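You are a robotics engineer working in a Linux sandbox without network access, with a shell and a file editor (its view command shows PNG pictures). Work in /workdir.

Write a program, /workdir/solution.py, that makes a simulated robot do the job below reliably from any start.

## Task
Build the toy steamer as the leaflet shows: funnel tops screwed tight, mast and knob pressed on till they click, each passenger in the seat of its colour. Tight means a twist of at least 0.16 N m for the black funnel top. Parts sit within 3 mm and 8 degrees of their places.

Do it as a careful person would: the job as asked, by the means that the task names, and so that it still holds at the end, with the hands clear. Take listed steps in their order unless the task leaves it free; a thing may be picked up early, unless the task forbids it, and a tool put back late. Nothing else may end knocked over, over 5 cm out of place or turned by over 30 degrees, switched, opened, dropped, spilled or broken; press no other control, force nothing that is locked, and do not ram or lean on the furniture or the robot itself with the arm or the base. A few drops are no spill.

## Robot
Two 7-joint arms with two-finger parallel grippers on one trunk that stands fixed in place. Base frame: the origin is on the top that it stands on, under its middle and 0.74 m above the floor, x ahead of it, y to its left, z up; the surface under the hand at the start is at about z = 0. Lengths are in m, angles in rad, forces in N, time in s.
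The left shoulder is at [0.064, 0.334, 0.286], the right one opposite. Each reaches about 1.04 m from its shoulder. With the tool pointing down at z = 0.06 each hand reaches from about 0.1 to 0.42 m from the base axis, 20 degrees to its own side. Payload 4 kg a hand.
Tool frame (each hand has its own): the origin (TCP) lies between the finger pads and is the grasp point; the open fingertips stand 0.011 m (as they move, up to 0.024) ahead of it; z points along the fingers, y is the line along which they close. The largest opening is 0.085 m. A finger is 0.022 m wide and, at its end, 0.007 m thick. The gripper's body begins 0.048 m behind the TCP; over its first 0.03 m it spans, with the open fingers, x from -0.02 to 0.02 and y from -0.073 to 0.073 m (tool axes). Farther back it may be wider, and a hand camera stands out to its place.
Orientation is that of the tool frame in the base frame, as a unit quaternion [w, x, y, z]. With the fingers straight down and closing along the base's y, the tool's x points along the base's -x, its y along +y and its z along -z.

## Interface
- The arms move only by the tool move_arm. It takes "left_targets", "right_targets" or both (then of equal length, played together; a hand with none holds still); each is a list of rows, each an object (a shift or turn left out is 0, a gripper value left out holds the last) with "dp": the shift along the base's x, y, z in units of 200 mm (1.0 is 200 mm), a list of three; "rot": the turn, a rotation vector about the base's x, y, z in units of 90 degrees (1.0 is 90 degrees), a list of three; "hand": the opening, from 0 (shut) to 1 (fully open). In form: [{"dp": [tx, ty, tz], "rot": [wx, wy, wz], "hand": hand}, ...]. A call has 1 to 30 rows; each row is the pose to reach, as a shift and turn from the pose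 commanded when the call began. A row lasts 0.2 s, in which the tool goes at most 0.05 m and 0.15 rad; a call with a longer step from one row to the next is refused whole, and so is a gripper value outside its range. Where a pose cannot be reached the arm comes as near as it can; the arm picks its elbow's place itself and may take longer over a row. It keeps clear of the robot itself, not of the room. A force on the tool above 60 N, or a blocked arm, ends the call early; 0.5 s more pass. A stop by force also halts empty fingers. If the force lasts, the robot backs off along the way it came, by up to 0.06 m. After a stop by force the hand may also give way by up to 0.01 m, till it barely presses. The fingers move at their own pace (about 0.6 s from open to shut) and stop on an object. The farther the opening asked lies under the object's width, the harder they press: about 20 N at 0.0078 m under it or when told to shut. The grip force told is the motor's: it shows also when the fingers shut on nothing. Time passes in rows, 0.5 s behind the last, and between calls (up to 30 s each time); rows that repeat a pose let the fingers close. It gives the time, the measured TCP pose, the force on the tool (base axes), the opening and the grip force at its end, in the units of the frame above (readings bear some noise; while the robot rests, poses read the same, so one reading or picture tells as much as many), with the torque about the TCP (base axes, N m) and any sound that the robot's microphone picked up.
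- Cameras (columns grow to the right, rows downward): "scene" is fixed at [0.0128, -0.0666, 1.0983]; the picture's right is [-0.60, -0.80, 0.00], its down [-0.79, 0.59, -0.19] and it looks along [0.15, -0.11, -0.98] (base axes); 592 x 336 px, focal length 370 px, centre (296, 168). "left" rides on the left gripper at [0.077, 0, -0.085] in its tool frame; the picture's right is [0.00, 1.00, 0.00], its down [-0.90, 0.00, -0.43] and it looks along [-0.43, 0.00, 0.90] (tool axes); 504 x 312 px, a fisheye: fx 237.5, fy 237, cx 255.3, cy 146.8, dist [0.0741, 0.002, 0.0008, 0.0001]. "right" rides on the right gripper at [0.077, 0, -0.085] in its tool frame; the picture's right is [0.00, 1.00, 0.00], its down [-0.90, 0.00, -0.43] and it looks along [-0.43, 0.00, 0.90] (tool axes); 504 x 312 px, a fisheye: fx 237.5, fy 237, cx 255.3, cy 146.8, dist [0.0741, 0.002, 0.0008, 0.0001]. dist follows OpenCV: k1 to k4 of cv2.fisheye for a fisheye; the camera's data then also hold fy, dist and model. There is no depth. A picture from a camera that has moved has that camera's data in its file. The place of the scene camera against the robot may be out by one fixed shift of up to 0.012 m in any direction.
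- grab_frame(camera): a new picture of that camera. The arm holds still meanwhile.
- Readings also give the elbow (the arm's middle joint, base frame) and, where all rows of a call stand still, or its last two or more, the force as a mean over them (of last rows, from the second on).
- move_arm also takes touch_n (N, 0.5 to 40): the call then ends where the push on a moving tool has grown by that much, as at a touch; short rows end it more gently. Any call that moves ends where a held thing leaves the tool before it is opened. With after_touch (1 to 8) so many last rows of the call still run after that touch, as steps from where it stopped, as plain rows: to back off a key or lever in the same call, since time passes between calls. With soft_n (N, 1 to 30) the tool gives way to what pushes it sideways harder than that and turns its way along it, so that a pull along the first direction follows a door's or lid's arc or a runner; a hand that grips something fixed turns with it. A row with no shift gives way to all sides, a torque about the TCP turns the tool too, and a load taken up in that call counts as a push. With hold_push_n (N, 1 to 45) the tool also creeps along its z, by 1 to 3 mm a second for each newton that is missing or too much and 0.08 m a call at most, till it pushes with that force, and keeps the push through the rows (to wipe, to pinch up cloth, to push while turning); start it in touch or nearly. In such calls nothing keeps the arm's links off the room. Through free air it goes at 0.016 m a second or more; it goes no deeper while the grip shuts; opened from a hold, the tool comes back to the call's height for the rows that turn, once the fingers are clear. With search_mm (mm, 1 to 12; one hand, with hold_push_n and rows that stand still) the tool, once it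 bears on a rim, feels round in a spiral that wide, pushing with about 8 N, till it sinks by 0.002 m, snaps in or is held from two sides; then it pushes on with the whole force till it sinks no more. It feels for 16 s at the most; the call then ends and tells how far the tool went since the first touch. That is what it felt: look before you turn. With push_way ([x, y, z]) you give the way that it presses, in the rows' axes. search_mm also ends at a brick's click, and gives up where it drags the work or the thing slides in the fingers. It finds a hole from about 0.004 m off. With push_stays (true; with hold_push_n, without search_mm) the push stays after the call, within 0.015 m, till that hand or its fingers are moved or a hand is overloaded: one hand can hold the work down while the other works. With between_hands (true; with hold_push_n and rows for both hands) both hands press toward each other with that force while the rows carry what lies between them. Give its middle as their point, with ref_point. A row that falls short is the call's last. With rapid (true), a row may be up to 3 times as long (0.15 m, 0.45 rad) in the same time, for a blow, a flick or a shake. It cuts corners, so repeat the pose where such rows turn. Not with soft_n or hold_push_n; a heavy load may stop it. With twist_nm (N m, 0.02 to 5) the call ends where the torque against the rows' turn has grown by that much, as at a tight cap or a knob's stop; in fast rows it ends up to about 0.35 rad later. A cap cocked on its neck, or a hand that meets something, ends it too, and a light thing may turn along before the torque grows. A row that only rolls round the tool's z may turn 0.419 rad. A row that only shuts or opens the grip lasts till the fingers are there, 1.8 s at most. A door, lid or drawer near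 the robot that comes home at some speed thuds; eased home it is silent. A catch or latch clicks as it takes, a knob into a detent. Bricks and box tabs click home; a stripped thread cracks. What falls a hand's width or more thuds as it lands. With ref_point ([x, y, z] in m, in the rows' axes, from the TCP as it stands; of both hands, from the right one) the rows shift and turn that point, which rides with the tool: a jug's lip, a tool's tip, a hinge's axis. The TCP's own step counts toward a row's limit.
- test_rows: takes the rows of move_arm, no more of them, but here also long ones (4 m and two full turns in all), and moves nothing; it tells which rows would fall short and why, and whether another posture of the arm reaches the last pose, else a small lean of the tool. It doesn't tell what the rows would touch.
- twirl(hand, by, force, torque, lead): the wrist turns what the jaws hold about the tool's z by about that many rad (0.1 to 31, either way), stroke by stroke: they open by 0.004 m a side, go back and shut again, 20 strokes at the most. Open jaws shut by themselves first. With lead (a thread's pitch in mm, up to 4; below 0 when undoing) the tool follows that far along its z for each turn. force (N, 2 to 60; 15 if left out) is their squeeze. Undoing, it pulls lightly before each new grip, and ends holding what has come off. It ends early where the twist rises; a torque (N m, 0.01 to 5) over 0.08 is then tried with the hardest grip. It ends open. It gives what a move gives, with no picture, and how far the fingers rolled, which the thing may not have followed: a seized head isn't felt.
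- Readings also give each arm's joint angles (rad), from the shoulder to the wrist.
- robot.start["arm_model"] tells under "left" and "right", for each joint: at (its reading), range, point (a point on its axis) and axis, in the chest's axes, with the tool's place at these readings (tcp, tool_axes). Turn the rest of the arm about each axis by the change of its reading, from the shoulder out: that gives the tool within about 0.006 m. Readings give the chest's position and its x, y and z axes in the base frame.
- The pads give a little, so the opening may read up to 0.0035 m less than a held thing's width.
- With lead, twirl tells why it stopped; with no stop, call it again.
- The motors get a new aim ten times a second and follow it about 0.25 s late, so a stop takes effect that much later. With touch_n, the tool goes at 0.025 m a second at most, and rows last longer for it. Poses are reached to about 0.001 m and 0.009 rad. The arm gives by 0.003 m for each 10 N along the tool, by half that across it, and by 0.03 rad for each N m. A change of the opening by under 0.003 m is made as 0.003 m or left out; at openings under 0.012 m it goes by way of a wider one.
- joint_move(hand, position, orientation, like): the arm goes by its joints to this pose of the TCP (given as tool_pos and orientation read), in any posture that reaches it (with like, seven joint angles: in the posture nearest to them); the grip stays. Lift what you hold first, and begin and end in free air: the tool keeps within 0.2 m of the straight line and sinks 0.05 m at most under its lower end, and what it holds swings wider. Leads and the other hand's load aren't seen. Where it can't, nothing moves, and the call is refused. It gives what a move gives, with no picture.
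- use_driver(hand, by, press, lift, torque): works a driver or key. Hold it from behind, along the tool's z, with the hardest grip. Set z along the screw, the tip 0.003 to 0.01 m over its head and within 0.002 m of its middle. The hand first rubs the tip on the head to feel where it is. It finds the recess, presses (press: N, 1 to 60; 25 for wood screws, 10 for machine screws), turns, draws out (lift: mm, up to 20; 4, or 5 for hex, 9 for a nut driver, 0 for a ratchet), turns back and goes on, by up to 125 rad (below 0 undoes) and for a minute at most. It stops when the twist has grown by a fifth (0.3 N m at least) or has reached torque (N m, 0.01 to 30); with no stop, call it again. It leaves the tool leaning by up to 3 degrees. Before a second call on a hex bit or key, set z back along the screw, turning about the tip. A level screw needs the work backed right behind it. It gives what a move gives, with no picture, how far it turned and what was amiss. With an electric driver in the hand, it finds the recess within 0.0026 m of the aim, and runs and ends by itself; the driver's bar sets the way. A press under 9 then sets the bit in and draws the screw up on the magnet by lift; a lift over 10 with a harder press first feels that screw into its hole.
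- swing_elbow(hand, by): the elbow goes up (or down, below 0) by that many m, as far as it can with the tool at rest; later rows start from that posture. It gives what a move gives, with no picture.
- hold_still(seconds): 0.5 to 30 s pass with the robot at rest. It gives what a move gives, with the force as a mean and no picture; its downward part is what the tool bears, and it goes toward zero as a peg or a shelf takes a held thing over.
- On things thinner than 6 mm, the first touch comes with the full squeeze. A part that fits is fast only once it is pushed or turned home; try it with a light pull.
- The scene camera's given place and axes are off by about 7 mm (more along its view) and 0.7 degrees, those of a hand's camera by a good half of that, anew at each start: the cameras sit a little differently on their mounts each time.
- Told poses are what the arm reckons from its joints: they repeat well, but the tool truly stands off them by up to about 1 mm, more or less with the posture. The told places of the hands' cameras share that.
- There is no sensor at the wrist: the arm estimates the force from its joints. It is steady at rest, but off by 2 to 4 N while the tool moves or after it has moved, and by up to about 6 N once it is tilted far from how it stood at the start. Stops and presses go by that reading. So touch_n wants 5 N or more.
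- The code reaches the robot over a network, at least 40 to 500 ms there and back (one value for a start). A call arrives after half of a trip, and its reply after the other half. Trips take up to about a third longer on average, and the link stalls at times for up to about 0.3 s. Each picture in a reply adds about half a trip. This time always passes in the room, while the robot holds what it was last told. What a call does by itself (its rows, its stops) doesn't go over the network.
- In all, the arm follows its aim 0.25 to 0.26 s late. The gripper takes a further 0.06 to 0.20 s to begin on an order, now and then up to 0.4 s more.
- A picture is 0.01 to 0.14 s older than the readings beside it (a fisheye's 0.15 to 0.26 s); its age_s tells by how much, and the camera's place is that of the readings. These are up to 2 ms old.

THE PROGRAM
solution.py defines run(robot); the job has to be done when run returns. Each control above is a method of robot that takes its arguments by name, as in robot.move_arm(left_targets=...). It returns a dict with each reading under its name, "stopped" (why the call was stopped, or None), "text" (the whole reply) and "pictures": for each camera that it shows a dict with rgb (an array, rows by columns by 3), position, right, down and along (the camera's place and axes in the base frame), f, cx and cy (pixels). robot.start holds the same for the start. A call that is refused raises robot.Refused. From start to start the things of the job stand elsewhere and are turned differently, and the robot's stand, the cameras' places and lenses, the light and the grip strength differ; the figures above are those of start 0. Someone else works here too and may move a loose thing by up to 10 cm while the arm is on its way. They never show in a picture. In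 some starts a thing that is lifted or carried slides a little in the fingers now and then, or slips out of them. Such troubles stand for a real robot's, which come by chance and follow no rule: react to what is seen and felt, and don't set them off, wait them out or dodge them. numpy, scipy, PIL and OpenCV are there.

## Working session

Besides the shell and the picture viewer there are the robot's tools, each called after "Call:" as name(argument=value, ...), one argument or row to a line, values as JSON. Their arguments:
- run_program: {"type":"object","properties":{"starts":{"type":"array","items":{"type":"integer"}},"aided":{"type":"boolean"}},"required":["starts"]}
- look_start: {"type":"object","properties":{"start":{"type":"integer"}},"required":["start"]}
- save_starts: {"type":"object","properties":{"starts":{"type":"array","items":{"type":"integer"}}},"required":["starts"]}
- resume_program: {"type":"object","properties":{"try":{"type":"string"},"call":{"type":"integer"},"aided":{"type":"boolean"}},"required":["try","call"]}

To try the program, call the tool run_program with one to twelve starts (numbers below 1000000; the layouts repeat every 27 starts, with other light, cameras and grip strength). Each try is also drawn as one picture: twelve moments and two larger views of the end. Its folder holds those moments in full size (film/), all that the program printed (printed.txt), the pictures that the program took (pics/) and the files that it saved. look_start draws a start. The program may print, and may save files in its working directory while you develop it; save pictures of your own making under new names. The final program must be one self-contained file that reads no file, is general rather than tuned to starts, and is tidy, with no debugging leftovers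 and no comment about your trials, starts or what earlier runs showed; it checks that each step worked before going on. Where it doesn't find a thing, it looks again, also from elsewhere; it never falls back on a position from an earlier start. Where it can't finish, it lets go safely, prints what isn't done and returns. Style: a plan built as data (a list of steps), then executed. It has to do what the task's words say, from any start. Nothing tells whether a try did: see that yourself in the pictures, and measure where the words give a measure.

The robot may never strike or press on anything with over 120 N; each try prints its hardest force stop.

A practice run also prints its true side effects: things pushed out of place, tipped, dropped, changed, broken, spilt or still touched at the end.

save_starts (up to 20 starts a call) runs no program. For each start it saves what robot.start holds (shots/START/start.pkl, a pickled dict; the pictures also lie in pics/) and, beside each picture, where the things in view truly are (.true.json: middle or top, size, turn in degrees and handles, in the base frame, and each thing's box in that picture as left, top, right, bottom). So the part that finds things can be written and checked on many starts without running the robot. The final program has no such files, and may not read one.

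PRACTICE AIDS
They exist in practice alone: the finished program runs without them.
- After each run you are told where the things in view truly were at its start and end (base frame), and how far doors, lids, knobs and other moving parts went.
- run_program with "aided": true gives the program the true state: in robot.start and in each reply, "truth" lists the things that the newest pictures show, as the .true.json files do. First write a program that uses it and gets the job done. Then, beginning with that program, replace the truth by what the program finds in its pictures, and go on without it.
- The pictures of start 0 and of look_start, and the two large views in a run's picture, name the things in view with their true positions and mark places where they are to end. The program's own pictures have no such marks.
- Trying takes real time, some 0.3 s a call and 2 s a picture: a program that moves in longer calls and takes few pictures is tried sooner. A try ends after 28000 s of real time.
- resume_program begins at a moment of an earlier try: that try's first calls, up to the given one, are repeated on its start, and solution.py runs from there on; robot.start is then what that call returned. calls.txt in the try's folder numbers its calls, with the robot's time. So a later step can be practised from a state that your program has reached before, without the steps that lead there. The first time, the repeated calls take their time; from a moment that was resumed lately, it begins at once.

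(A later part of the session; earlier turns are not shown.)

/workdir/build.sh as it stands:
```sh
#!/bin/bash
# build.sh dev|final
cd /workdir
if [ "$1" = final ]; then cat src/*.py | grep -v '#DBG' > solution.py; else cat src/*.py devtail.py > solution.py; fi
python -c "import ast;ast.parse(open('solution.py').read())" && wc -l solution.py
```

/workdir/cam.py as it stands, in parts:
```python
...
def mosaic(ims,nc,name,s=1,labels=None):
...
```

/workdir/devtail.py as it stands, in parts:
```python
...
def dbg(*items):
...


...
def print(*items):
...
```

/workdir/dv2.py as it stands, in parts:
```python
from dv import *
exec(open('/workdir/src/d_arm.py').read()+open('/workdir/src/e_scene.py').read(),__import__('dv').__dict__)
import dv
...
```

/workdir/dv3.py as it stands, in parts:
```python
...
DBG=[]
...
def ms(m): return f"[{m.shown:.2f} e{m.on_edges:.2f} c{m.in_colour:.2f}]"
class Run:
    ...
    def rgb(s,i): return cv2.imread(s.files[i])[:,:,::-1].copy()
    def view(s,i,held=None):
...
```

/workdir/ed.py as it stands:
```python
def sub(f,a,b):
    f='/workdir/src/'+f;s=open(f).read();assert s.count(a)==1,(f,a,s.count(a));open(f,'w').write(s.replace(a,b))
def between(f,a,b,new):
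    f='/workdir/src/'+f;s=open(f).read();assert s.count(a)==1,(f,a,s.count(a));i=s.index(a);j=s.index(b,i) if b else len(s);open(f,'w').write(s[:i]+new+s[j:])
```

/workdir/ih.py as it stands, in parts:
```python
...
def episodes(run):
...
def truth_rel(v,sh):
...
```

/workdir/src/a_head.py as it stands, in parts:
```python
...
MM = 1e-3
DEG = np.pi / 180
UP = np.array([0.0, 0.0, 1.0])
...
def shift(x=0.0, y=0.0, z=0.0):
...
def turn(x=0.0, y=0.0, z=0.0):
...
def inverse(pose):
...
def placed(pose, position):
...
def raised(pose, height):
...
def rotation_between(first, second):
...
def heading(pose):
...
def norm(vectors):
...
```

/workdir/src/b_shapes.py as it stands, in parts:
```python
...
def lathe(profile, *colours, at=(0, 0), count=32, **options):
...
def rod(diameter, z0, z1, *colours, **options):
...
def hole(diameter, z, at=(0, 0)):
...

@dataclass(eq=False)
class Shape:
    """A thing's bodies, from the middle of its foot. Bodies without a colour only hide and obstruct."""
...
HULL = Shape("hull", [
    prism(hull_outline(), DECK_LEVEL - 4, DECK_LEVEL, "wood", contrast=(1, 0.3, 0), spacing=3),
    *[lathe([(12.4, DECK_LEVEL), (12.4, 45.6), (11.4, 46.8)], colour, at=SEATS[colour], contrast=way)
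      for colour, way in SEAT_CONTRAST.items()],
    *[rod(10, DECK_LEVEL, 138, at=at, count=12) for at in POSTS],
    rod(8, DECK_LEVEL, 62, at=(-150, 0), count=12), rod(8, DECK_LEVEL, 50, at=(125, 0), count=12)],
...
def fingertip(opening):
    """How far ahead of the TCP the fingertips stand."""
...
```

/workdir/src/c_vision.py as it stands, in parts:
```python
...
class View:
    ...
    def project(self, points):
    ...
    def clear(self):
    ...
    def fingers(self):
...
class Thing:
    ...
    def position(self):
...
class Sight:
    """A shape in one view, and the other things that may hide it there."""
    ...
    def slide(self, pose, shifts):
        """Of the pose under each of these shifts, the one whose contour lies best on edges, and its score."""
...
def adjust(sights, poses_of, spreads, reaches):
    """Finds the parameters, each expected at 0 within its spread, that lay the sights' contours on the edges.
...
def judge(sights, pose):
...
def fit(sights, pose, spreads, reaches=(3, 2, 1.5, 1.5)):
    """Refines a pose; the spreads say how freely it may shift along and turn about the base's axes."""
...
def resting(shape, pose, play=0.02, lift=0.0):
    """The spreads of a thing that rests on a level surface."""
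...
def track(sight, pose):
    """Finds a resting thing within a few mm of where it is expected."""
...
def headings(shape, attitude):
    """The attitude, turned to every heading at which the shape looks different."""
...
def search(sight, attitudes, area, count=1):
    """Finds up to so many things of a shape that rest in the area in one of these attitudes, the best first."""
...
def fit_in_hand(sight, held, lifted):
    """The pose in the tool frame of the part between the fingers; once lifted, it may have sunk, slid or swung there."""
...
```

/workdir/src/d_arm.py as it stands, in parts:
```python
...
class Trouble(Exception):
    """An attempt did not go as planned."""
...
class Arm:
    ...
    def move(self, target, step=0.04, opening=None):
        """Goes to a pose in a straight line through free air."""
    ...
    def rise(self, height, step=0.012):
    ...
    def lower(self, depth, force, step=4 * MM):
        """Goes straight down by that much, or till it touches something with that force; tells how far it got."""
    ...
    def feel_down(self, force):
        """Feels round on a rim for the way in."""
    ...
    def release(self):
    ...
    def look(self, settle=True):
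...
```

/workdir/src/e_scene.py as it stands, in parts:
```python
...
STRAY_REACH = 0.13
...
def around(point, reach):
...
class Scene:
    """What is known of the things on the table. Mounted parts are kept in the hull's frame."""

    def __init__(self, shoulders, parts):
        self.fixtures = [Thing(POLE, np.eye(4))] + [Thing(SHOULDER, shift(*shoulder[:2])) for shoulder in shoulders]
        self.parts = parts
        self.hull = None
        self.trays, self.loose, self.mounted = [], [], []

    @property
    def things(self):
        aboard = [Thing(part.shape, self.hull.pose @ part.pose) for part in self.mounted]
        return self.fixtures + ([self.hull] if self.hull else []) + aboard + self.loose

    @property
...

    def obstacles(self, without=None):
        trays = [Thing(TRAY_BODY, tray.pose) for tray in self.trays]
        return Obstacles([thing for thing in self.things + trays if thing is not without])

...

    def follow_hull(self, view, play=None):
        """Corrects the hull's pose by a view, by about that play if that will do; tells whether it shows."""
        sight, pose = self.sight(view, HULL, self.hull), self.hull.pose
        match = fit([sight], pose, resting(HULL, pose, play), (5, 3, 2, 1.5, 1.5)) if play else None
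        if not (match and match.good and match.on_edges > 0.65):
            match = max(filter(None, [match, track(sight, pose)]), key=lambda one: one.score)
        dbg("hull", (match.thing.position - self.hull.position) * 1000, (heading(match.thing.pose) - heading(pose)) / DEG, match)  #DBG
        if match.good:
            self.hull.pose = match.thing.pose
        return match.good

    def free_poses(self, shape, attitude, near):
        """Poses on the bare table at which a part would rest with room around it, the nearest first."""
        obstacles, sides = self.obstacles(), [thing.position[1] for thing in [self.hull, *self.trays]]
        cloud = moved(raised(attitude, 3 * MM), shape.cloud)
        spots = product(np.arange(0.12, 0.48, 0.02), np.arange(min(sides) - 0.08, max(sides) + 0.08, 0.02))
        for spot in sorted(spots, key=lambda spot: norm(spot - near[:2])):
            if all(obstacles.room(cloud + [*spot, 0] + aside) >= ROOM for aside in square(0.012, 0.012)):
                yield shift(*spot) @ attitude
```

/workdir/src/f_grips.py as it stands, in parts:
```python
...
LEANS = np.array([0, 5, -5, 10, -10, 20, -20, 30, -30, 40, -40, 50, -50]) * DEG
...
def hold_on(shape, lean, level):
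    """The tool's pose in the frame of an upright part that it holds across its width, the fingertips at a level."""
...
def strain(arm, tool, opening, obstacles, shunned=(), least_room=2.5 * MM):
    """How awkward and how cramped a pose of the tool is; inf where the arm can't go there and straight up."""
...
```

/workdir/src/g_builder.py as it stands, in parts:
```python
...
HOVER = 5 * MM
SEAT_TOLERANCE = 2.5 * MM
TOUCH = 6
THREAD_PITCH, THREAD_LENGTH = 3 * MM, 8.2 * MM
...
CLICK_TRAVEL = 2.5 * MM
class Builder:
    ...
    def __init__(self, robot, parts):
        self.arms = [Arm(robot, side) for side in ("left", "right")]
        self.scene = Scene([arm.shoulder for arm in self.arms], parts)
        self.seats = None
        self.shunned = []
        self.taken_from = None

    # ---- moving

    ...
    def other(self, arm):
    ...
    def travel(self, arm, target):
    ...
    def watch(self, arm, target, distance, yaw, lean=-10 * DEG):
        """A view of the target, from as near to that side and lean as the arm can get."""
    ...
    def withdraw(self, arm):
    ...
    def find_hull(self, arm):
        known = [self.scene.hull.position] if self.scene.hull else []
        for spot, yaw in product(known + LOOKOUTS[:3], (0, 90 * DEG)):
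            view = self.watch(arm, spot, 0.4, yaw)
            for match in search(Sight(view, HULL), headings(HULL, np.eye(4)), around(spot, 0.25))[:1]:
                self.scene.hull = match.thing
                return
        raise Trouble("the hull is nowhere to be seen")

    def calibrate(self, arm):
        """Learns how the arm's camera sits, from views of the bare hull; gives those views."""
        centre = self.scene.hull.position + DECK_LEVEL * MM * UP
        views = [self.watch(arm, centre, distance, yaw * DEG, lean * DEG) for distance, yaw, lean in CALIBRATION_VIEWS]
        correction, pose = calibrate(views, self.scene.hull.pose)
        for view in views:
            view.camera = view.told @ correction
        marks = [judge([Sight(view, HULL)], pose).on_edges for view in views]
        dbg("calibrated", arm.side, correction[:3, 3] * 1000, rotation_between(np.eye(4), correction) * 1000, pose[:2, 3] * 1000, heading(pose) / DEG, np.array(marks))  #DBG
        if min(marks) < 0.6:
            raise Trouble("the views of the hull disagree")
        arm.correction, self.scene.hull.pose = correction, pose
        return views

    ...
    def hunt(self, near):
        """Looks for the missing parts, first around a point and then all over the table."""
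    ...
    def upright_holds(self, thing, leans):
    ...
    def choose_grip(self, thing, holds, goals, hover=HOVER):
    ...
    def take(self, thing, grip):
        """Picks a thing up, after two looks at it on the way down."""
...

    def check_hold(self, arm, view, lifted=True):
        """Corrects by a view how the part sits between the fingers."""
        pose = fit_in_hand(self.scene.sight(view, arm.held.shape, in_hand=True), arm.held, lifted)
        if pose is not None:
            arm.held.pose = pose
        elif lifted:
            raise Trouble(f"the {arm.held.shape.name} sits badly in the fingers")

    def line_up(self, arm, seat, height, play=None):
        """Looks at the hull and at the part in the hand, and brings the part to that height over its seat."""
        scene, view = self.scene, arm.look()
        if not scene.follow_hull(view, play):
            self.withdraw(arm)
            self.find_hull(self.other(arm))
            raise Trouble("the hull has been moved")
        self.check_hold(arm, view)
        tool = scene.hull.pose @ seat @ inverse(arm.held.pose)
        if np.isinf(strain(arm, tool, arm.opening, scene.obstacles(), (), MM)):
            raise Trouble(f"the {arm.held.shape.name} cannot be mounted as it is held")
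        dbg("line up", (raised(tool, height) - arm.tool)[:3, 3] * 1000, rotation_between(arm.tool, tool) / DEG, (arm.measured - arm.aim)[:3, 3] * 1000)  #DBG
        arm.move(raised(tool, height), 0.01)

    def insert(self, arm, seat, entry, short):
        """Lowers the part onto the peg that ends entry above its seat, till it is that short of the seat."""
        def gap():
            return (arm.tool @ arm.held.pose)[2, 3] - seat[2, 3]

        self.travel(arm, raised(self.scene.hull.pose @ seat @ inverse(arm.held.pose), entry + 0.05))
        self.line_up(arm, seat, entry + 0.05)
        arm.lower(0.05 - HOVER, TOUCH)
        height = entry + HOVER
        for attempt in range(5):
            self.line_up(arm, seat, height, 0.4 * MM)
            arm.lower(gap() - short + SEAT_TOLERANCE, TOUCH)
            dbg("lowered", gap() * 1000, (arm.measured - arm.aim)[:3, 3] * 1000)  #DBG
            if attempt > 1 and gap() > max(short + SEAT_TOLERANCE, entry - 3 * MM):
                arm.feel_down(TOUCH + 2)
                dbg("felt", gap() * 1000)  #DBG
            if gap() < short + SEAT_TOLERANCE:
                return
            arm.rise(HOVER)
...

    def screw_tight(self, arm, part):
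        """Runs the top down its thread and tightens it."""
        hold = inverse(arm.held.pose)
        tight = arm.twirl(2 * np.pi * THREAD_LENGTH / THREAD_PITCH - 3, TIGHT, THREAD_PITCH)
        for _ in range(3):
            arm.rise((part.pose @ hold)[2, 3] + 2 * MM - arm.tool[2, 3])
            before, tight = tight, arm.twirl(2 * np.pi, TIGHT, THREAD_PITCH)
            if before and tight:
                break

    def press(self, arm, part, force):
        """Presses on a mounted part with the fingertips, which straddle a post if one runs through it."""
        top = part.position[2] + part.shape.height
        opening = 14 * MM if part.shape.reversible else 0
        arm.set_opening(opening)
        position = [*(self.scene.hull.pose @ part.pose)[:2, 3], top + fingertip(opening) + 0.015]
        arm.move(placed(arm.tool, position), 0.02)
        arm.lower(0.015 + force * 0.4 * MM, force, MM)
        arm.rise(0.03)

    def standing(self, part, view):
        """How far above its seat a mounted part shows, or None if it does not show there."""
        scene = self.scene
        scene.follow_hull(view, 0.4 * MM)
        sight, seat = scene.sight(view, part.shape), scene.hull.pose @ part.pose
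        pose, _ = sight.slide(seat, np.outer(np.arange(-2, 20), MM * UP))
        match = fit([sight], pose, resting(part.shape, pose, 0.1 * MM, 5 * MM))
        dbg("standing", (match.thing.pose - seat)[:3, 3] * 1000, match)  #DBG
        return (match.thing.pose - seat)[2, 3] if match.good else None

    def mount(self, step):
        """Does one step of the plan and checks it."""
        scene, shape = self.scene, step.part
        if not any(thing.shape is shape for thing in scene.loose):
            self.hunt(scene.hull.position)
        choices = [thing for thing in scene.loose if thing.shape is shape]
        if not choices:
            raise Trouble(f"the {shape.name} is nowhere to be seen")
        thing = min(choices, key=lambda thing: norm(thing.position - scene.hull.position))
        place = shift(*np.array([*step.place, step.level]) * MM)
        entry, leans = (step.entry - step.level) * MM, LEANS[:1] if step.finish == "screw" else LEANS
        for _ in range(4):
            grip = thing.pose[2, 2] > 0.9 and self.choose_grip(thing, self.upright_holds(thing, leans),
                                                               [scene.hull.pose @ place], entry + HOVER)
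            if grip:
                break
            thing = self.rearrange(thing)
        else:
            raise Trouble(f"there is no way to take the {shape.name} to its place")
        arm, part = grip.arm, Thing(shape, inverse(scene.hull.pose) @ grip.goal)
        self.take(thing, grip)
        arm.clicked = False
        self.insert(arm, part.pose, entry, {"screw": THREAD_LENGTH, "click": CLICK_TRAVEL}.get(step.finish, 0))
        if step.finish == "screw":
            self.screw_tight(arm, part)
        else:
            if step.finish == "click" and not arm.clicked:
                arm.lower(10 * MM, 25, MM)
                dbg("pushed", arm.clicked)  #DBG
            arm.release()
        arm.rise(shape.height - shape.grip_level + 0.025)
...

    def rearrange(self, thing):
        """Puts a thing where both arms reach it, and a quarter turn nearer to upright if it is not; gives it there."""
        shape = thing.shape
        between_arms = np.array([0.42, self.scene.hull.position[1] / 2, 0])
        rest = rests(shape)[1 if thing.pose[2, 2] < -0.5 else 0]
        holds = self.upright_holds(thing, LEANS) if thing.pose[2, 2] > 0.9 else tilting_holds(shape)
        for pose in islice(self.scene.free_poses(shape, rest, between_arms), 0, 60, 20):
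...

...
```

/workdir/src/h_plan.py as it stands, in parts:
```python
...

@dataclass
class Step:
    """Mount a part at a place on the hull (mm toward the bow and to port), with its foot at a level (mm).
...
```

```bash
cd /workdir && sed -n '/===== funnel top/,$p' runs/016_start8/dbg.txt | grep -v " cross " | cut -c1-150 | head -90
```

```text
 408 ===== funnel top (12, 0)
 408 grip right [ 378.18 -494.5    35.2 ] yaw -15.00 lean -0.00 open 54.00 cost 0.00
 408 grip right [ 307.43 -177.48  154.2 ] yaw 31.52 lean -0.00 open 54.00 cost 0.00
 414 look funnel top [ 0.06 -0.7   0.  ] [1.00 e0.83 c1.00]
 418 look funnel top [-0.59 -0.    0.  ] [1.00 e0.65 c1.00]
 421 shut 29.60 [ 0.12 -0.11  0.29]
 422 gripped [ 1.   -0.4  -0.01] [1.00 e0.65 c1.00]
 426 hull [-0.27  0.03  0.  ] 0.02 [0.78 e0.94 c0.78]
 426 in hand [-0.03 -0.22 -0.66] [ 0. -0. -0.] [1.00 e0.62 c1.00]
 426 in hand [-1.58 -0.11 -2.22] [ 0.    1.56 -0.  ] [1.00 e0.76 c1.00]
 426 line up [0.68 1.1  1.95] [ 0.81 -1.33  0.02] [-0.02  0.16  0.2 ]
 430 hull [0.21 0.29 0.  ] -0.02 [0.72 e0.93 c0.85]
 430 in hand [-0.02  0.02  0.05] [0.   0.01 0.  ] [1.00 e0.74 c0.99]
 430 in hand [-0.21  0.04 -0.19] [0.   0.35 0.  ] [1.00 e0.74 c0.99]
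 430 line up [-0.1  -0.05  0.02] [ 0.01 -0.01 -0.02] [ 0.1  -0.04 -0.25]
 432   >> move_arm None stopped in row 4 (right hand): the force on the tool changed by as much as was asked; the commanded pose now l
 432 lowered 10.04 [-0.3  -0.49 -0.  ]
 433 twirl None 14.17 6 [ 306.68 -178.2   160.25] [-0.11, 0.06, 0.05]
 435 twirl None 6.28 3 [ 306.18 -177.3   155.65] [0.03, -0.11, 0.0]
 437   >> twirl None the twist at the wrist rose to the torque asked for
 437 twirl the twist at the wrist rose to the torque asked for 1.24 4 [ 305.98 -177.7   158.45] [0.05, 0.04, 0.0]
 439   >> twirl None the twist at the wrist rose to the torque asked for
 439 twirl the twist at the wrist rose to the torque asked for 3.02 4 [ 306.88 -177.1   158.45] [0.04, 0.19, 0.0]
 442 hull [-0.31 -1.04  0.  ] -0.18 [0.78 e0.88 c0.80]
 442 standing [-0.02  0.03 -1.73] [0.74 e0.79 c0.97]
 442 ===== funnel top (-48, 0)
 442 grip right [ 451.65 -494.88   35.2 ] yaw -45.00 lean -0.00 open 54.00 cost 0.01
 442 grip right [ 305.62 -118.22  154.2 ] yaw 46.34 lean -0.00 open 54.00 cost 0.01
 446 look funnel top [0.33 0.32 0.  ] [1.00 e0.86 c1.00]
 450 follow funnel top [-2.9 -1.8  0. ] [1.00 e0.12 c0.00]
 450 TROUBLE the funnel top was not where it had been
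 451 hunt [ 0.45 -0.49  0.  ] ['funnel top']
 459 seen funnel top [ 467.22 -435.69   27.  ] -1.00 [1.00 e0.94 c1.00] True
 459 grip right [ 451.49 -444.77   34.16] yaw -150.00 lean 45.00 open 54.00 cost 5.49
 459 grip right [427.3  -91.78  33.06] yaw 113.68 lean -45.00 open 54.00 cost 5.49
 463 look funnel top [-0.74  0.47  0.  ] [1.00 e0.83 c1.00]
 467 look funnel top [1.14 1.01 0.  ] [1.00 e0.76 c0.99]
 470 shut 29.60 [-0.1   0.25 -0.01]
 471 gripped [ 0.3  -0.52  0.01] [1.00 e0.59 c1.00]
 474 REFUSED joint_move it found no way there; nothing moved
 480 grip left [417.49 -56.42  32.16] yaw -51.81 lean -43.04 open 54.00 cost 6.28
 480 grip left [ 424.29 -117.5    29.16] yaw 76.34 lean 45.00 open 54.00 cost 6.28
 485 look funnel top [-3.39  0.06  0.  ] [1.00 e0.67 c0.99]
 489 look funnel top [-0.27  0.44  0.  ] [1.00 e0.62 c0.99]
 492 shut 29.60 [-0.2  -0.02  0.01]
 493 gripped [ 0.64 -0.28 -0.01] [1.00 e0.48 c1.00]
 495 REFUSED joint_move it found no way there; nothing moved
 498   >> move_arm None stopped in row 11 (left hand): the force on the tool changed by as much as was asked; the commanded pose now l
 500 grip left [ 420.   -135.15   30.2 ] yaw -43.66 lean -0.00 open 54.00 cost 0.00
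 500 grip left [ 305.62 -118.22  154.2 ] yaw -58.66 lean -0.00 open 54.00 cost 0.00
 505 look funnel top [-0.7  -0.52  0.  ] [1.00 e0.92 c0.99]
 509 look funnel top [-0.34  0.1   0.  ] [1.00 e0.72 c1.00]
 512 shut 29.90 [0.54 0.17 0.06]
 513 gripped [ 1.31 -0.17 -0.  ] [1.00 e0.50 c1.00]
 518 hull [0.6  0.75 0.  ] -0.16 [0.53 e0.94 c0.75]
 518 in hand [-0.03 -0.08 -0.98] [0.   0.01 0.  ] [1.00 e0.54 c1.00]
 518 in hand [ 8.75 -0.34  8.22] [ 0.   27.21  0.  ] [1.00 e0.79 c1.00]
 518 TROUBLE the funnel top cannot be mounted as it is held
 519 TROUBLE there is no free spot for the funnel top
 519 TROUBLE there is no free spot for the funnel top
 519 TROUBLE there is no free spot for the funnel top
 519 TROUBLE there is no free spot for the funnel top
 519 TROUBLE there is no free spot for the funnel top
 519 TROUBLE there is no free spot for the funnel top
 519 TROUBLE there is no free spot for the funnel top
```

```bash
cd /workdir && sed -n '/===== lifebuoy/,$p' runs/016_start25/dbg.txt | grep -v " cross " | cut -c1-150 | head -60; cat t19.py
```

```text
 503 ===== lifebuoy (-150, 0)
 503 grip left [226.61 127.1   33.23] yaw 30.00 lean 20.00 open 57.00 cost 1.48
 503 grip left [300.08   6.72  68.23] yaw 75.21 lean 20.00 open 57.00 cost 1.48
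 508 look lifebuoy [ 3.16 -1.48  0.  ] [1.00 e0.81 c0.97]
 512 look lifebuoy [-0.24 -0.07  0.  ] [1.00 e0.78 c0.85]
 515 shut 30.30 [0.22 0.06 0.05]
 516 gripped [ 0.51 -0.34 -0.01] [1.00 e0.71 c0.81]
 520 hull [ 0.3  -0.45  0.  ] -0.17 [0.57 e0.76 c0.92]
 520 in hand [-0.02 -0.27 -0.09] [-0.   -0.01  0.  ] [1.00 e0.71 c0.85]
 520 in hand [-3.54  0.11 -3.03] [0.   2.91 0.  ] [1.00 e0.83 c0.85]
 520 line up [1.62 1.49 3.07] [ 2.19 -0.58 -0.17] [-0.06 -0.13 -0.25]
 524 hull [ 0.32 -0.26  0.  ] 0.03 [0.37 e0.79 c0.95]
 524 in hand [-0.01  0.03  0.24] [ 0. -0. -0.] [1.00 e0.81 c0.82]
 524 in hand [-0.16  0.03  0.11] [ 0.   -0.01  0.  ] [1.00 e0.81 c0.82]
 524 line up [0.19 0.5  0.04] [-0.    0.    0.03] [0.12 0.08 0.08]
 526   >> move_arm None stopped in row 3 (left hand): the force on the tool changed by as much as was asked; the commanded pose now li
 526 lowered 21.04 [-0.27 -0.03 -0.  ]
 529 hull [-0.14  0.33  0.  ] 0.01 [0.38 e0.75 c0.91]
 529 in hand [ 0.02 -0.06  0.12] [ 0.    0.01 -0.  ] [1.00 e0.81 c0.82]
 529 in hand [ 0.14 -0.08  0.12] [0.   0.53 0.  ] [1.00 e0.81 c0.82]
 529 line up [-0.1  -0.29 -0.21] [ 0.01 -0.    0.01] [-0.37  0.17 -0.3 ]
 531   >> move_arm None stopped in row 4 (left hand): the force on the tool changed by as much as was asked; the commanded pose now li
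 531 lowered 21.05 [ 0.13  0.06 -0.  ]
 534 hull [-0.04 -0.12  0.  ] -0.02 [0.37 e0.79 c0.95]
 534 in hand [-0.    0.   -0.04] [-0.  0. -0.] [1.00 e0.80 c0.82]
 534 in hand [-0.3   0.   -0.43] [0.  0.6 0. ] [1.00 e0.82 c0.83]
 534 line up [-0.01  0.3   0.12] [ 0.   -0.   -0.02] [0.33 0.36 0.2 ]
 536   >> move_arm None stopped in row 4 (left hand): the force on the tool changed by as much as was asked; the commanded pose now li
 536 lowered 20.83 [-0.46 -0.23 -0.  ]
 537   >> move_arm None stopped in row 3 (left hand): it sank and bears again, or is held from two sides; the commanded pose is now th
 537 felt -3.35
 541 hull [0.03 0.03 0.  ] 0.02 [0.41 e0.79 c0.87]
 541 standing [-0.12  0.03 -0.54] [0.50 e0.44 c0.87]
 543 TROUBLE the left arm cannot look there
 543 hunt [ 0.3  -0.15  0.  ] ['lifebuoy']
 551 hunt [ 0.35 -0.28  0.  ] ['lifebuoy']
 557 hunt [0.35 0.   0.  ] ['lifebuoy']
 564 hunt [ 0.1  -0.28  0.  ] ['lifebuoy']
 571 hunt [0.1 0.  0. ] ['lifebuoy']
 578 hunt [0.35 0.25 0.  ] ['lifebuoy']
 584 hunt [ 0.35 -0.55  0.  ] ['lifebuoy']
 591 hunt [0.1  0.25 0.  ] ['lifebuoy']
 598 hunt [ 0.1  -0.55  0.  ] ['lifebuoy']
 605 TROUBLE the lifebuoy is nowhere to be seen
 605 hunt [ 0.3  -0.15  0.  ] ['lifebuoy']
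 611 hunt [ 0.35 -0.28  0.  ] ['lifebuoy']
 617 hunt [0.35 0.   0.  ] ['lifebuoy']
 624 hunt [ 0.1  -0.28  0.  ] ['lifebuoy']
 631 hunt [0.1 0.  0. ] ['lifebuoy']
 638 hunt [0.35 0.25 0.  ] ['lifebuoy']
 644 hunt [ 0.35 -0.55  0.  ] ['lifebuoy']
 651 hunt [0.1  0.25 0.  ] ['lifebuoy']
 658 hunt [ 0.1  -0.55  0.  ] ['lifebuoy']
 665 TROUBLE the lifebuoy is nowhere to be seen
 665 hunt [ 0.3  -0.15  0.  ] ['lifebuoy']
 671 hunt [ 0.35 -0.28  0.  ] ['lifebuoy']
 677 hunt [0.35 0.   0.  ] ['lifebuoy']
 684 hunt [ 0.1  -0.28  0.  ] ['lifebuoy']
 691 hunt [0.1 0.  0. ] ['lifebuoy']
 698 hunt [0.35 0.25 0.  ] ['lifebuoy']
exec(open('ih.py').read())
which=ALL[sys.argv[1]];data=[]
for run in sys.argv[2:]:
    R,eps=episodes(run)
    for sh,lean,ids in eps:
        if sh is not which: continue
        held=Thing(sh,inverse(hold_on(sh,lean*DEG,sh.grip_level)))
        for i in ids[:2]:
            v=R.view(i);p=fit_in_hand(Sight(v,sh,[],True),held,i!=ids[0])
            if p is not None and norm((p-held.pose)[:3,3])<2.5*MM and norm(rotation_between(p,held.pose))<0.02: data.append((v,v.tool@placed(held.pose,held.pose[:3,3]),True))
        j=max(k for k in R.frames if k<ids[0]);v=R.view(j);pose=R.view(ids[0]).tool@held.pose;data.append((v,pose,False))
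def mk(p):
    if which is BUOY:
        r,rt,h,z0,d,zd=p;return Shape('c',[lathe([(rt,z0),(r-.5,z0+2),(r,(h+z0)/2),(r-.5,h-2),(rt,h)],'striped'),hole(d,zd)])
    r0,r1,h,z0,d=p
    return Shape('c',[lathe([(r0,z0),(r1,h)],which.solids[0].colour)]+([hole(d,h)]))
def cost(p,show=False):
    sh=mk(p);tot=[];out=[]
    for v,pose,ih in data:
        s=Sight(v,sh,[],ih);m=fit([s],pose,resting(sh,pose,0.002),(2,1.5));P,px,n,w=s.measure(m.thing.pose,2)
        e=((v.project(moved(m.thing.pose,P))-px)*n).sum(1);tot.append((w*np.log1p((e/.5)**2)).sum()/w.sum())
        if show:
            f=fit([s],m.thing.pose,resting(sh,pose,0.005,0.005),(2,1.5,1.5));out.append([ih,m.on_edges,(f.thing.position-m.thing.position)[2]*1000])
    if show:
        o=np.array(out);print('hand',o[o[:,0]==1,1:].mean(0),o[o[:,0]==1,1:].std(0),'tray',o[o[:,0]==0,1:].mean(0),len(o))
    return np.mean(tot)
p=np.array({FUNNEL:[15,15,34,0,11],BAND:[15,15,12,0,11],TOP:[14.9,14.9,22,0,23],BUOY:[16.6,15,10.3,0,11.3,8]}[which],float);best=cost(p,True);print(best)
for st in (.4,.2):
    for k in range(len(p)):
        for d in (st,-st):
            while True:
                q=p.copy();q[k]+=d;c=cost(q)
                if c<best-2e-3: best,p=c,q
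                else: break
print(which.name,p,best);cost(p,True)
```

```bash
cd /workdir && cat > t20.py <<'E'
exec(open('dv3.py').read())
R=Run('016_start8')
ims=[];labs=[]
for i in [i for i in R.frames if 444<i<520]:
    v=R.view(i);c=[x for x in v.truth if 'funnel top' in x['name'] and x['centre'][2]<0.1]
    if not c: continue
    x=c[0];print(i,x['centre'],x['tilt'],x['yaw'])
    p=v.project(np.array(x['centre'])[None])[0]
    s=4.;M=np.array([[s,0,150-s*p[0]],[0,s,150-s*p[1]]])
    im=cv2.warpAffine(v.rgb,M,(300,300),flags=cv2.INTER_CUBIC);im=(255*(im.clip(0,255)/255)**0.6).astype(np.uint8);ims.append(im);labs.append(i)
mosaic(ims,4,'/workdir/v/a.png',1,labels=labs)
E
python t20.py
```

```text
505 [0.419, -0.136, 0.011] 180 -4.0
509 [0.419, -0.136, 0.011] 180 -4.0
513 [0.419, -0.136, 0.011] 180 -4.0
```

View /workdir/v/a.png

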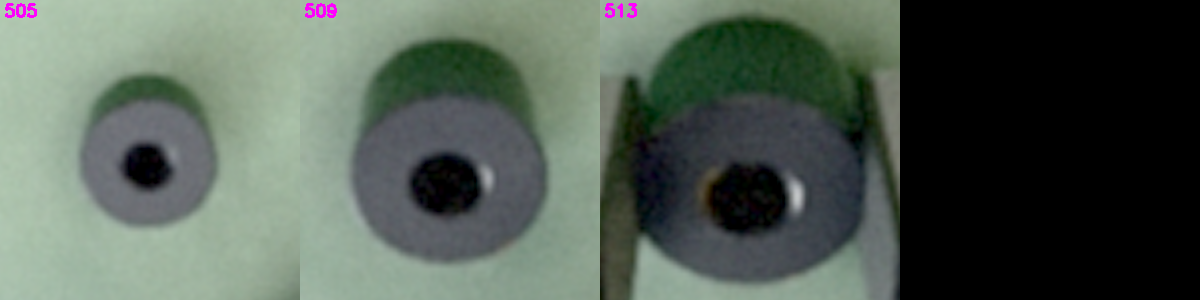

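```bash
cd /workdir && cat > t20.py <<'E'
exec(open('dv3.py').read())
R=Run('016_start8')
ims=[];labs=[]
for i,c in [(414,(.378,-.4945,.016)),(418,(.378,-.4945,.016)),(422,(.378,-.4945,.016)),(446,(.452,-.4945,.016)),(456,(.467,-.4357,.016)),(459,(.467,-.4357,.016)),(463,(.467,-.4357,.016)),(467,(.467,-.4357,.016))]:
    if i not in R.frames: i=min(R.frames,key=lambda k:abs(k-i))
    v=R.view(i)
    p=v.project(np.array(c)[None])[0]
    s=4.;M=np.array([[s,0,150-s*p[0]],[0,s,150-s*p[1]]])
    im=cv2.warpAffine(v.rgb,M,(300,300),flags=cv2.INTER_CUBIC);im=(255*(im.clip(0,255)/255)**0.6).astype(np.uint8);ims.append(im);labs.append(i)
mosaic(ims,4,'/workdir/v/a.png',1,labels=labs)
mosaic([R.rgb(446),R.rgb(450)],2,'/workdir/v/b.png',1,labels=[446,450])
E
python t20.py
```

```text
(no output)
```

View /workdir/v/a.png

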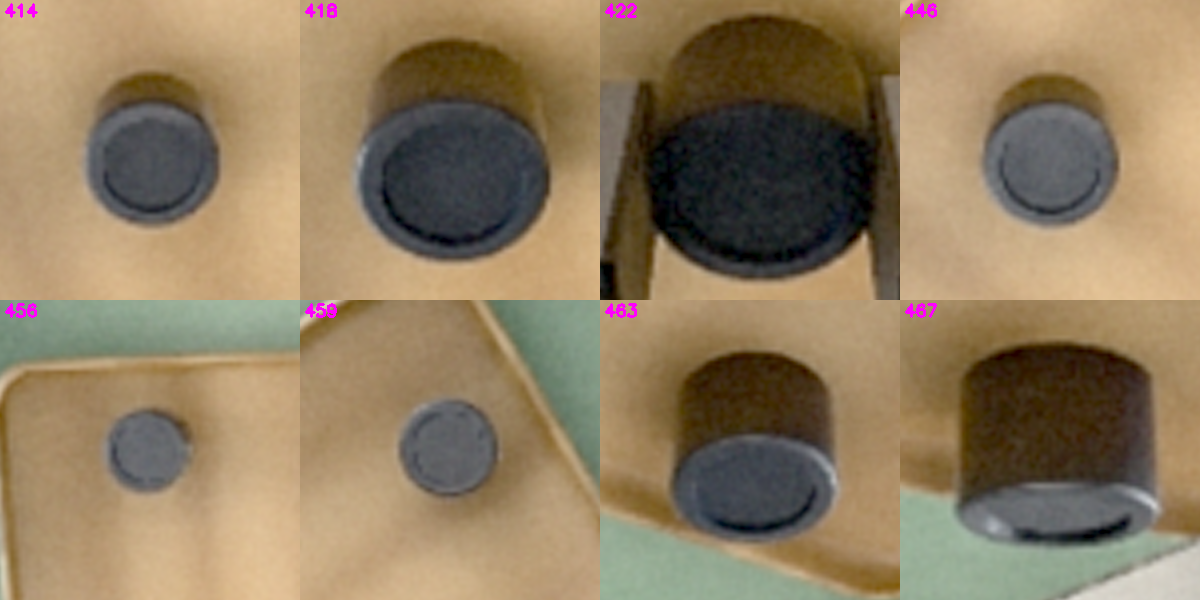

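View /workdir/v/b.png

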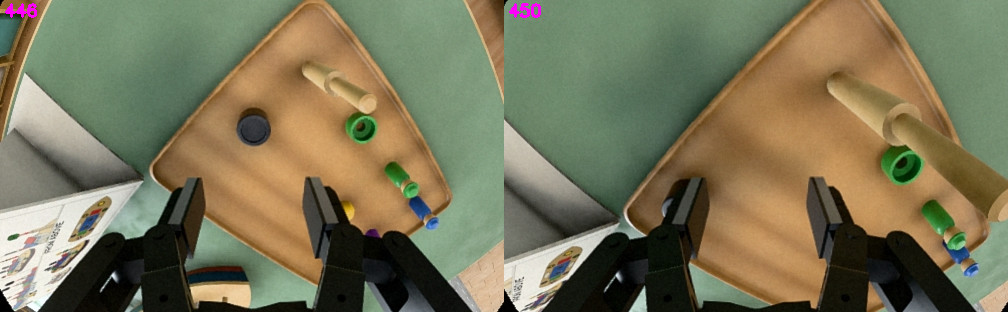

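```bash
cd /workdir && python slides.py 014_start25 015_start1 015_start14 015_start20 015_start25 015_start3 015_start8 016_start1 016_start25 016_start3 016_start8 2>&1 | cut -c1-230
```

```text
-- 014_start25
102 move_arm left orange lifeboat slid [-0.49 -0.38  0.09] tilt 0 3 lean -3
126 joint_move left white saloon block slid [ 0.24 -0.33  4.1 ] tilt 0 0 lean 0
154 joint_move left blue upper deck slid [-0.18 -0.48  2.7 ] tilt 0 0 lean 0
220 move_arm left low yellow cabin slid [-0.8  -0.07 -0.36] tilt 0 29 lean -30
258 move_arm left low yellow cabin slid [ 0.02 -0.6  -0.42] tilt 0 28 lean -30
-- 015_start1
-- 015_start14
132 move_arm left lost white saloon block [454.3 194.9  73.2] 0.0 stopped in row 4 (left hand): the held thing left the tool; the commanded pose is now the measured one None [([0.453, 0.194, 0.02], 0, -90.0)]
132 move_arm right lost None [ 290.4 -599.9  300.2] 0.0853 stopped in row 4 (left hand): the held thing left the tool; the commanded pose is now the measured one None []
201 move_arm left blue upper deck slid [-0.95  0.9   2.95] tilt 0 1 lean -20
254 joint_move right blue upper deck slid [-0.25  0.6  -0.34] tilt 0 30 lean -10
260 joint_move right blue upper deck slid [-0.09  0.16  7.34] tilt 30 26 lean 0
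-- 015_start20
212 joint_move left blue upper deck slid [-0.33 -1.01 -0.21] tilt 0 20 lean 0
-- 015_start25
165 move_arm left blue upper deck slid [-1.36  0.69  2.69] tilt 0 1 lean -20
214 joint_move right blue upper deck slid [-0.21  0.68  4.63] tilt 0 32 lean -10
220 joint_move right blue upper deck slid [-0.32  0.71  1.62] tilt 32 25 lean 0
-- 015_start3
140 joint_move left lost white saloon block [410.6 -59.5 155.3] 0.0012 stopped (left hand): the held thing left the tool; the commanded pose is now the measured one None [([0.418, -0.037, 0.015], 0, -89.0)]
140 joint_move right lost None [ 289.4 -599.8  300.5] 0.0853 stopped (left hand): the held thing left the tool; the commanded pose is now the measured one None []
163 move_arm left lost white saloon block [417.5 -37.2  69.8] 0.0341 stopped in row 4 (left hand): the held thing left the tool; the commanded pose is now the measured one None [([0.42, -0.038, 0.015], 0, -88.0)]
163 move_arm right lost None [ 289.7 -599.3  300.4] 0.0853 stopped in row 4 (left hand): the held thing left the tool; the commanded pose is now the measured one None []
248 joint_move left blue upper deck slid [ 0.3 -0.5 -0.5] tilt 0 20 lean 0
-- 015_start8
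212 joint_move left blue upper deck slid [-0.15 -0.3  -0.73] tilt 0 20 lean 0
-- 016_start1
284 move_arm left red funnel slid [-0.39 -0.15  0.69] tilt 0 2 lean 30
289 move_arm left red funnel slid [ 0.26 -0.23 -0.27] tilt 2 6 lean 30
293 move_arm left red funnel slid [-0.59 -0.01  0.68] tilt 6 1 lean 25
341 joint_move right white funnel band slid [ 0.1  -0.41  5.28] tilt 0 2 lean 0
-- 016_start25
277 joint_move left lost red funnel [329.8 138.1 107.8] 0.0 stopped (left hand): the held thing left the tool; the commanded pose is now the measured one None [([0.327, 0.126, 0.019], 90, -108.0), ([0.3, -0.162, 0.095], 0, -105.0)
277 joint_move right lost None [ 289.1 -600.5  301.1] 0.0503 stopped (left hand): the held thing left the tool; the commanded pose is now the measured one None []
301 joint_move left red funnel slid [-0.41 -0.82 -0.58] tilt 90 0 lean -45
381 joint_move right white funnel band slid [ 0.17  0.81 -4.25] tilt 4 5 lean 7
430 move_arm right white funnel band slid [ 0.15 -1.12  0.38] tilt 0 2 lean 2
521 move_arm left striped lifebuoy slid [ 0.26  0.25 -0.02] tilt 1 3 lean 18
537 move_arm left striped lifebuoy slid [-0.5  -0.7  -0.11] tilt 3 0 lean 19
-- 016_start3
270 move_arm left red funnel slid [-0.57  0.06 -0.64] tilt 1 7 lean 6
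274 move_arm left red funnel slid [ 0.35 -0.15  0.65] tilt 7 3 lean 1
275 move_arm left red funnel slid [-0.34  0.93 -0.09] tilt 3 5 lean 1
284 move_arm left red funnel slid [ 0.72  0.16 -0.35] tilt 5 2 lean -3
376 move_arm right white funnel band slid [ 0.15 -0.09  0.01] tilt 0 2 lean 2
401 move_arm right white funnel band slid [0.09 0.36 0.01] tilt 0 3 lean -3
451 move_arm right white funnel band slid [ 0.05 -0.89 -0.08] tilt 0 2 lean 2
542 move_arm left striped lifebuoy slid [-1.18 -0.75  0.23] tilt 1 3 lean 16
558 move_arm left striped lifebuoy slid [-0.78  0.37 -0.81] tilt 2 0 lean 16
-- 016_start8
399 move_arm right white funnel band slid [0.7  0.07 0.2 ] tilt 0 2 lean 2
```

```bash
cd /workdir && cat > e1.py <<'E'
from ed import *
between('b_shapes.py','FUNNEL = Shape','MAST = Shape','''FUNNEL = Shape("funnel", [rod(29.3, 0, 34, "red"), hole(11.4, 34)], width=30 * MM, grip_level=12 * MM, reversible=True)
BAND = Shape("funnel band", [lathe([(14.6, 0), (15, 11.9)], "white"), hole(11, 11.9)],
             width=30 * MM, grip_level=2.5 * MM, reversible=True)
TOP = Shape("funnel top", [rod(28.8, 0, 22, "black"), hole(22.4, 22), hole(11, 0)], width=30 * MM, grip_level=6 * MM)
BUOY = Shape("lifebuoy", [lathe([(15, 0), (16.5, 2), (17, 5.15), (16.5, 8.3), (15, 10.3)], "striped"), hole(11.3, 10.3)],
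             width=33 * MM, grip_level=2 * MM, reversible=True)
''')
between('c_vision.py','def fit_in_hand','def seat_colours','''def fit_in_hand(sight, held, lifted):
    """The pose in the tool frame of the part between the fingers: off centre as gripped, or slid down once lifted."""
    pose = sight.view.tool @ held.pose
    if lifted:
        pose, _ = sight.slide(pose, np.outer(np.arange(-12, 13), MM * UP))
    spreads = [0.1 * MM, 0.4 * MM, 5 * MM] if lifted else [2 * MM, 0.4 * MM, 0.05 * MM]
    axes = turn(z=heading(sight.view.tool))[:3, :3]
    change = adjust([sight], lambda values: [shift(*axes @ values) @ pose], spreads, (3, 2, 1.5, 1.5))
    match = judge([sight], shift(*axes @ change) @ pose)
    dbg("in hand" if lifted else "gripped", axes.T @ (match.thing.pose - sight.view.tool @ held.pose)[:3, 3] * 1000, match)  #DBG
    return inverse(sight.view.tool) @ match.thing.pose if match.on_edges > 0.4 else held.pose


''')
E
python e1.py && cat > t18.py <<'E'
exec(open('ih.py').read())
rows={}
for run in sys.argv[1:]:
    R,eps=episodes(run)
    for sh,lean,ids in eps:
        held=Thing(sh,inverse(hold_on(sh,lean*DEG,sh.grip_level)))
        v=R.view(ids[0])
        def sight(v):
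            h=[x for x in v.truth if 'hull' in x['name']]
            return Sight(v,sh,[Thing(HULL,shift(*h[0]['centre'][:2])@turn(z=h[0]['yaw']*DEG))] if h else [],True)
        DBG.clear();held.pose=fit_in_hand(sight(v),held,False);t0=truth_rel(v,sh);g=DBG[0]
        for i in ids[1:3]:
            v=R.view(i);DBG.clear();p=fit_in_hand(sight(v),held,True);t=truth_rel(v,sh)
            a=DBG[0];tr=(held.pose[:3,:3].T@(t[0]-t0[0])) if t and t0 else np.full(3,np.nan)
            rows.setdefault(sh.name,[]).append([*g[1][:2],g[2].on_edges,*a[1][1:],a[2].on_edges])
            if abs(a[1][2])>1.5 or a[2].on_edges<0.55 or norm(tr)>1.8: print(run,i,sh.name,lean,'H1',a[1],ms(a[2]),'truth',tr,t and t[1])
for k,r in rows.items(): r=np.array(r);print(k,len(r),'med',np.median(r,0),'mad',np.median(abs(r-np.median(r,0)),0)*1.5)
E
python t18.py 016_start1 016_start25 016_start3 016_start8 2>&1 | cut -c1-200
```

```text
016_start1 343 funnel band -0.0 H1 [ 0.01 -0.14 -5.72] [0.65 e0.77 c1.00] truth [-0.15 -0.71 -5.06] 2
016_start1 347 funnel band -0.0 H1 [ 0.01 -0.11 -5.73] [0.65 e0.72 c0.96] truth [ 0.69 -0.56 -5.56] 2
016_start25 405 funnel band 5.0 H1 [-0.01 -0.05 -0.14] [0.64 e0.75 c1.00] truth [-1.87  0.3  -0.28] 0
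016_start25 487 funnel top -0.0 H1 [ 0.03 -0.01  3.92] [0.71 e0.79 c1.00] truth [nan nan nan] 1
016_start25 491 funnel top -0.0 H1 [ 0.05 -0.01  3.89] [0.71 e0.79 c1.00] truth [nan nan nan] 1
016_start8 258 funnel 20.0 H1 [-0.04 -0.27  0.16] [0.56 e0.82 c0.99] truth [1.68 0.99 0.91] 1
016_start8 293 funnel 30.0 H1 [-0.04 -0.05 -0.15] [0.65 e0.96 c0.73] truth [-1.6   1.12  0.38] 0
016_start8 297 funnel 30.0 H1 [-0.03  0.   -0.16] [0.65 e0.93 c0.72] truth [-1.13  1.28  0.58] 0
016_start8 518 funnel top -0.0 H1 [-0.02 -0.03  0.19] [0.72 e0.48 c1.00] truth [ 0.35 -0.73  0.4 ] 180
lifeboat 16 med [-0.03 -0.27  0.93 -0.05  0.05  0.93] mad [0.13 0.14 0.02 0.09 0.18 0.04]
saloon 8 med [-0.22 -0.38  0.98  0.02 -0.49  0.98] mad [0.19 0.13 0.01 0.04 0.5  0.01]
upper deck 8 med [-0.04 -0.35  0.98  0.02 -0.1   0.9 ] mad [0.23 0.05 0.02 0.05 0.24 0.02]
cabin 8 med [-0.22 -0.29  0.86  0.02  0.57  0.88] mad [0.16 0.16 0.01 0.08 0.25 0.06]
wheelhouse 8 med [ 0.53 -0.28  0.94 -0.    0.09  0.88] mad [0.28 0.18 0.01 0.02 0.18 0.12]
funnel 18 med [-0.45 -0.25  0.86  0.01 -0.02  0.9 ] mad [0.45 0.18 0.04 0.13 0.16 0.06]
funnel band 22 med [ 0.11 -0.34  0.92 -0.05 -0.15  0.74] mad [0.56 0.18 0.01 0.16 0.08 0.04]
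funnel top 12 med [ 0.39 -0.3   0.64 -0.01  0.1   0.69] mad [0.55 0.11 0.07 0.04 0.07 0.04]
lifebuoy 4 med [-0.41 -0.1   0.76 -0.11  0.03  0.74] mad [0.69 0.06 0.05 0.08 0.13 0.01]
```

```bash
cd /workdir && cat > e1.py <<'E'
from ed import *
sub('e_scene.py','''    """What is known of the things on the table. Mounted parts are kept in the hull's frame."""''','''    """What is known of the things on the table."""''')
sub('e_scene.py','''        aboard = [Thing(part.shape, self.hull.pose @ part.pose) for part in self.mounted]
        return self.fixtures + ([self.hull] if self.hull else []) + aboard + self.loose
''','''        return self.fixtures + ([self.hull] if self.hull else []) + self.mounted + self.loose
''')
sub('e_scene.py','''    def obstacles(self, without=None):''','''    def put_hull(self, pose):
        """Takes a new pose for the hull, with all that is mounted on it."""
        for part in self.mounted:
            part.pose = pose @ inverse(self.hull.pose) @ part.pose
        self.hull = Thing(HULL, pose)

    def obstacles(self, without=None):''')
between('e_scene.py','    def follow_hull','    def free_poses','''    def follow_hull(self, view, play=None):
        """Corrects the hull's pose by a view, by about that play if that will do; tells whether it shows."""
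        sight, pose = self.sight(view, HULL, self.hull), self.hull.pose
        matches = [fit([sight], pose, resting(HULL, pose, play), (5, 3, 2, 1.5, 1.5))] if play else []
        if not any(match.good and match.on_edges > 0.65 for match in matches):
            matches.append(track(sight, pose))
        if not any(match.good and match.on_edges > 0.6 for match in matches):
            matches += search(Sight(view, HULL), headings(HULL, np.eye(4)), around(pose[:3, 3], STRAY_REACH))
        match = max(matches, key=lambda one: one.score)
        dbg("hull", (match.thing.position - self.hull.position) * 1000, (heading(match.thing.pose) - heading(pose)) / DEG, match)  #DBG
        if match.good:
            self.put_hull(match.thing.pose)
        return match.good

''')
sub('g_builder.py','''                self.scene.hull = match.thing
                return''','''                return self.scene.put_hull(match.thing.pose)''')
sub('g_builder.py','''        arm.correction, self.scene.hull.pose = correction, pose
''','''        arm.correction = correction
        self.scene.put_hull(pose)
''')
sub('g_builder.py','''        self.taken_from = None
''','''        self.taken_from = None
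        self.placed = {}
''')
between('g_builder.py','    def check_hold','    def screw_tight','''    def check_hold(self, arm, view, lifted=True):
        """Corrects by a view how the part sits between the fingers."""
        arm.held.pose = fit_in_hand(self.scene.sight(view, arm.held.shape, in_hand=True), arm.held, lifted)

    def line_up(self, arm, seat, height, play=None):
        """Looks at the hull and at the part in the hand, and brings the part to that height over its seat."""
        scene, view, before = self.scene, arm.look(), self.scene.hull
        if not scene.follow_hull(view, play) or norm(scene.hull.position - before.position) > 10 * MM:
            self.withdraw(arm)
            self.find_hull(self.other(arm))
            raise Trouble("the hull has been moved")
        self.check_hold(arm, view)
        tool = scene.hull.pose @ seat @ inverse(arm.held.pose)
        if np.isinf(strain(arm, tool, arm.opening, scene.obstacles(), (), 0)):
            raise Trouble(f"the {arm.held.shape.name} cannot be mounted as it is held")
        dbg("line up", (raised(tool, height) - arm.tool)[:3, 3] * 1000, rotation_between(arm.tool, tool) / DEG, (arm.measured - arm.aim)[:3, 3] * 1000)  #DBG
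        arm.move(raised(tool, height), 0.01)

    def insert(self, arm, seat, entry, short):
        """Lowers the part onto the peg that ends entry above its seat, till it is that short of the seat."""
        def gap():
            return (arm.tool @ arm.held.pose)[2, 3] - seat[2, 3]

        self.travel(arm, raised(self.scene.hull.pose @ seat @ inverse(arm.held.pose), entry + 0.05))
        self.line_up(arm, seat, entry + 0.05)
        arm.lower(0.05 - HOVER, TOUCH)
        height = entry + HOVER
        for attempt in range(4):
            self.line_up(arm, seat, height, 0.4 * MM)
            arm.lower(gap() - short + SEAT_TOLERANCE, TOUCH)
            dbg("lowered", gap() * 1000, (arm.measured - arm.aim)[:3, 3] * 1000)  #DBG
            if attempt and gap() > short + SEAT_TOLERANCE:
                arm.feel_down(TOUCH + 2)
                dbg("felt", gap() * 1000)  #DBG
            if gap() < short + SEAT_TOLERANCE:
                return
            arm.rise(HOVER)
            height = gap()
        arm.rise(max(HOVER, entry + 0.02 - gap()))
        raise Trouble(f"the {arm.held.shape.name} did not go on")

''')
sub('g_builder.py','''        position = [*(self.scene.hull.pose @ part.pose)[:2, 3], top + fingertip(opening) + 0.015]''','''        position = [*part.position[:2], top + fingertip(opening) + 0.015]''')
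between('g_builder.py','    def standing','    def rearrange','''    def standing(self, part, view):
        """How far above its seat a mounted part shows, or None if it does not show there."""
        self.scene.follow_hull(view, 0.4 * MM)
        sight = self.scene.sight(view, part.shape, part)
        pose, _ = sight.slide(part.pose, np.outer(np.arange(-2, 20), MM * UP))
        match = fit([sight], pose, resting(part.shape, pose, 0.1 * MM, 5 * MM))
        dbg("standing", (match.thing.pose - part.pose)[:3, 3] * 1000, match)  #DBG
        return (match.thing.pose - part.pose)[2, 3] if match.good else None

    def mount(self, step):
        """Does one step of the plan and checks it."""
        if step not in self.placed:
            self.put_on(step)
        self.confirm(step)

    def put_on(self, step):
        scene, shape = self.scene, step.part
        if not any(thing.shape is shape for thing in scene.loose):
            self.hunt(scene.hull.position)
        choices = [thing for thing in scene.loose if thing.shape is shape]
        if not choices:
            raise Trouble(f"the {shape.name} is nowhere to be seen")
        thing = min(choices, key=lambda thing: norm(thing.position - scene.hull.position))
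        place = shift(*np.array([*step.place, step.level]) * MM)
        entry, leans = (step.entry - step.level) * MM, LEANS[:1] if step.finish == "screw" else LEANS
        for _ in range(4):
            grip = thing.pose[2, 2] > 0.9 and self.choose_grip(thing, self.upright_holds(thing, leans),
                                                               [scene.hull.pose @ place], entry + HOVER)
            if grip:
                break
            thing = self.rearrange(thing)
        else:
            raise Trouble(f"there is no way to take the {shape.name} to its place")
        arm, seat = grip.arm, inverse(scene.hull.pose) @ grip.goal
        self.take(thing, grip)
        arm.clicked = False
        self.insert(arm, seat, entry, {"screw": THREAD_LENGTH, "click": CLICK_TRAVEL}.get(step.finish, 0))
        if step.finish == "click" and not arm.clicked:
            arm.lower(10 * MM, 25, MM)
            dbg("pushed", arm.clicked)  #DBG
        part = Thing(shape, scene.hull.pose @ seat)
        scene.mounted.append(part)
        self.placed[step] = arm, part
        if step.finish == "screw":
            self.screw_tight(arm, part)
        else:
            arm.release()
        arm.rise(shape.height - shape.grip_level + 0.025)

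    def confirm(self, step):
        """Makes sure that a part just let go sits on its seat, and has clicked if it should."""
        scene, (arm, part) = self.scene, self.placed[step]
        for force in (20, 35, 40):
            if step.finish == "click" and not arm.clicked:
                self.press(arm, part, force)
                dbg("pressed", arm.clicked)  #DBG
        height = self.standing(part, arm.look())
        if height is not None and height > SEAT_TOLERANCE and not step.finish:
            self.press(arm, part, 12)
            height = self.standing(part, arm.look())
        for aside in (60, -120):
            if height is None or height > SEAT_TOLERANCE:
                height = self.standing(part, self.watch(arm, part.middle, 0.27, heading(arm.tool) + aside * DEG))
        if height is not None and height <= SEAT_TOLERANCE:
            return
        scene.mounted.remove(part)
        del self.placed[step]
        if height is not None:
            scene.loose.append(Thing(part.shape, raised(part.pose, height)))
            raise Trouble(f"the {part.shape.name} stands too high")
        self.hunt(part.position)
        if part.shape not in scene.missing:
            raise Trouble(f"the {part.shape.name} did not stay on")
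        scene.mounted.append(part)

''')
sub('h_plan.py','''@dataclass
class Step:''','''@dataclass(eq=False)
class Step:''')
E
python e1.py && grep -n "hull.pose @ part.pose" src/*.py; ./build.sh dev
```

```text
1734 solution.py
```

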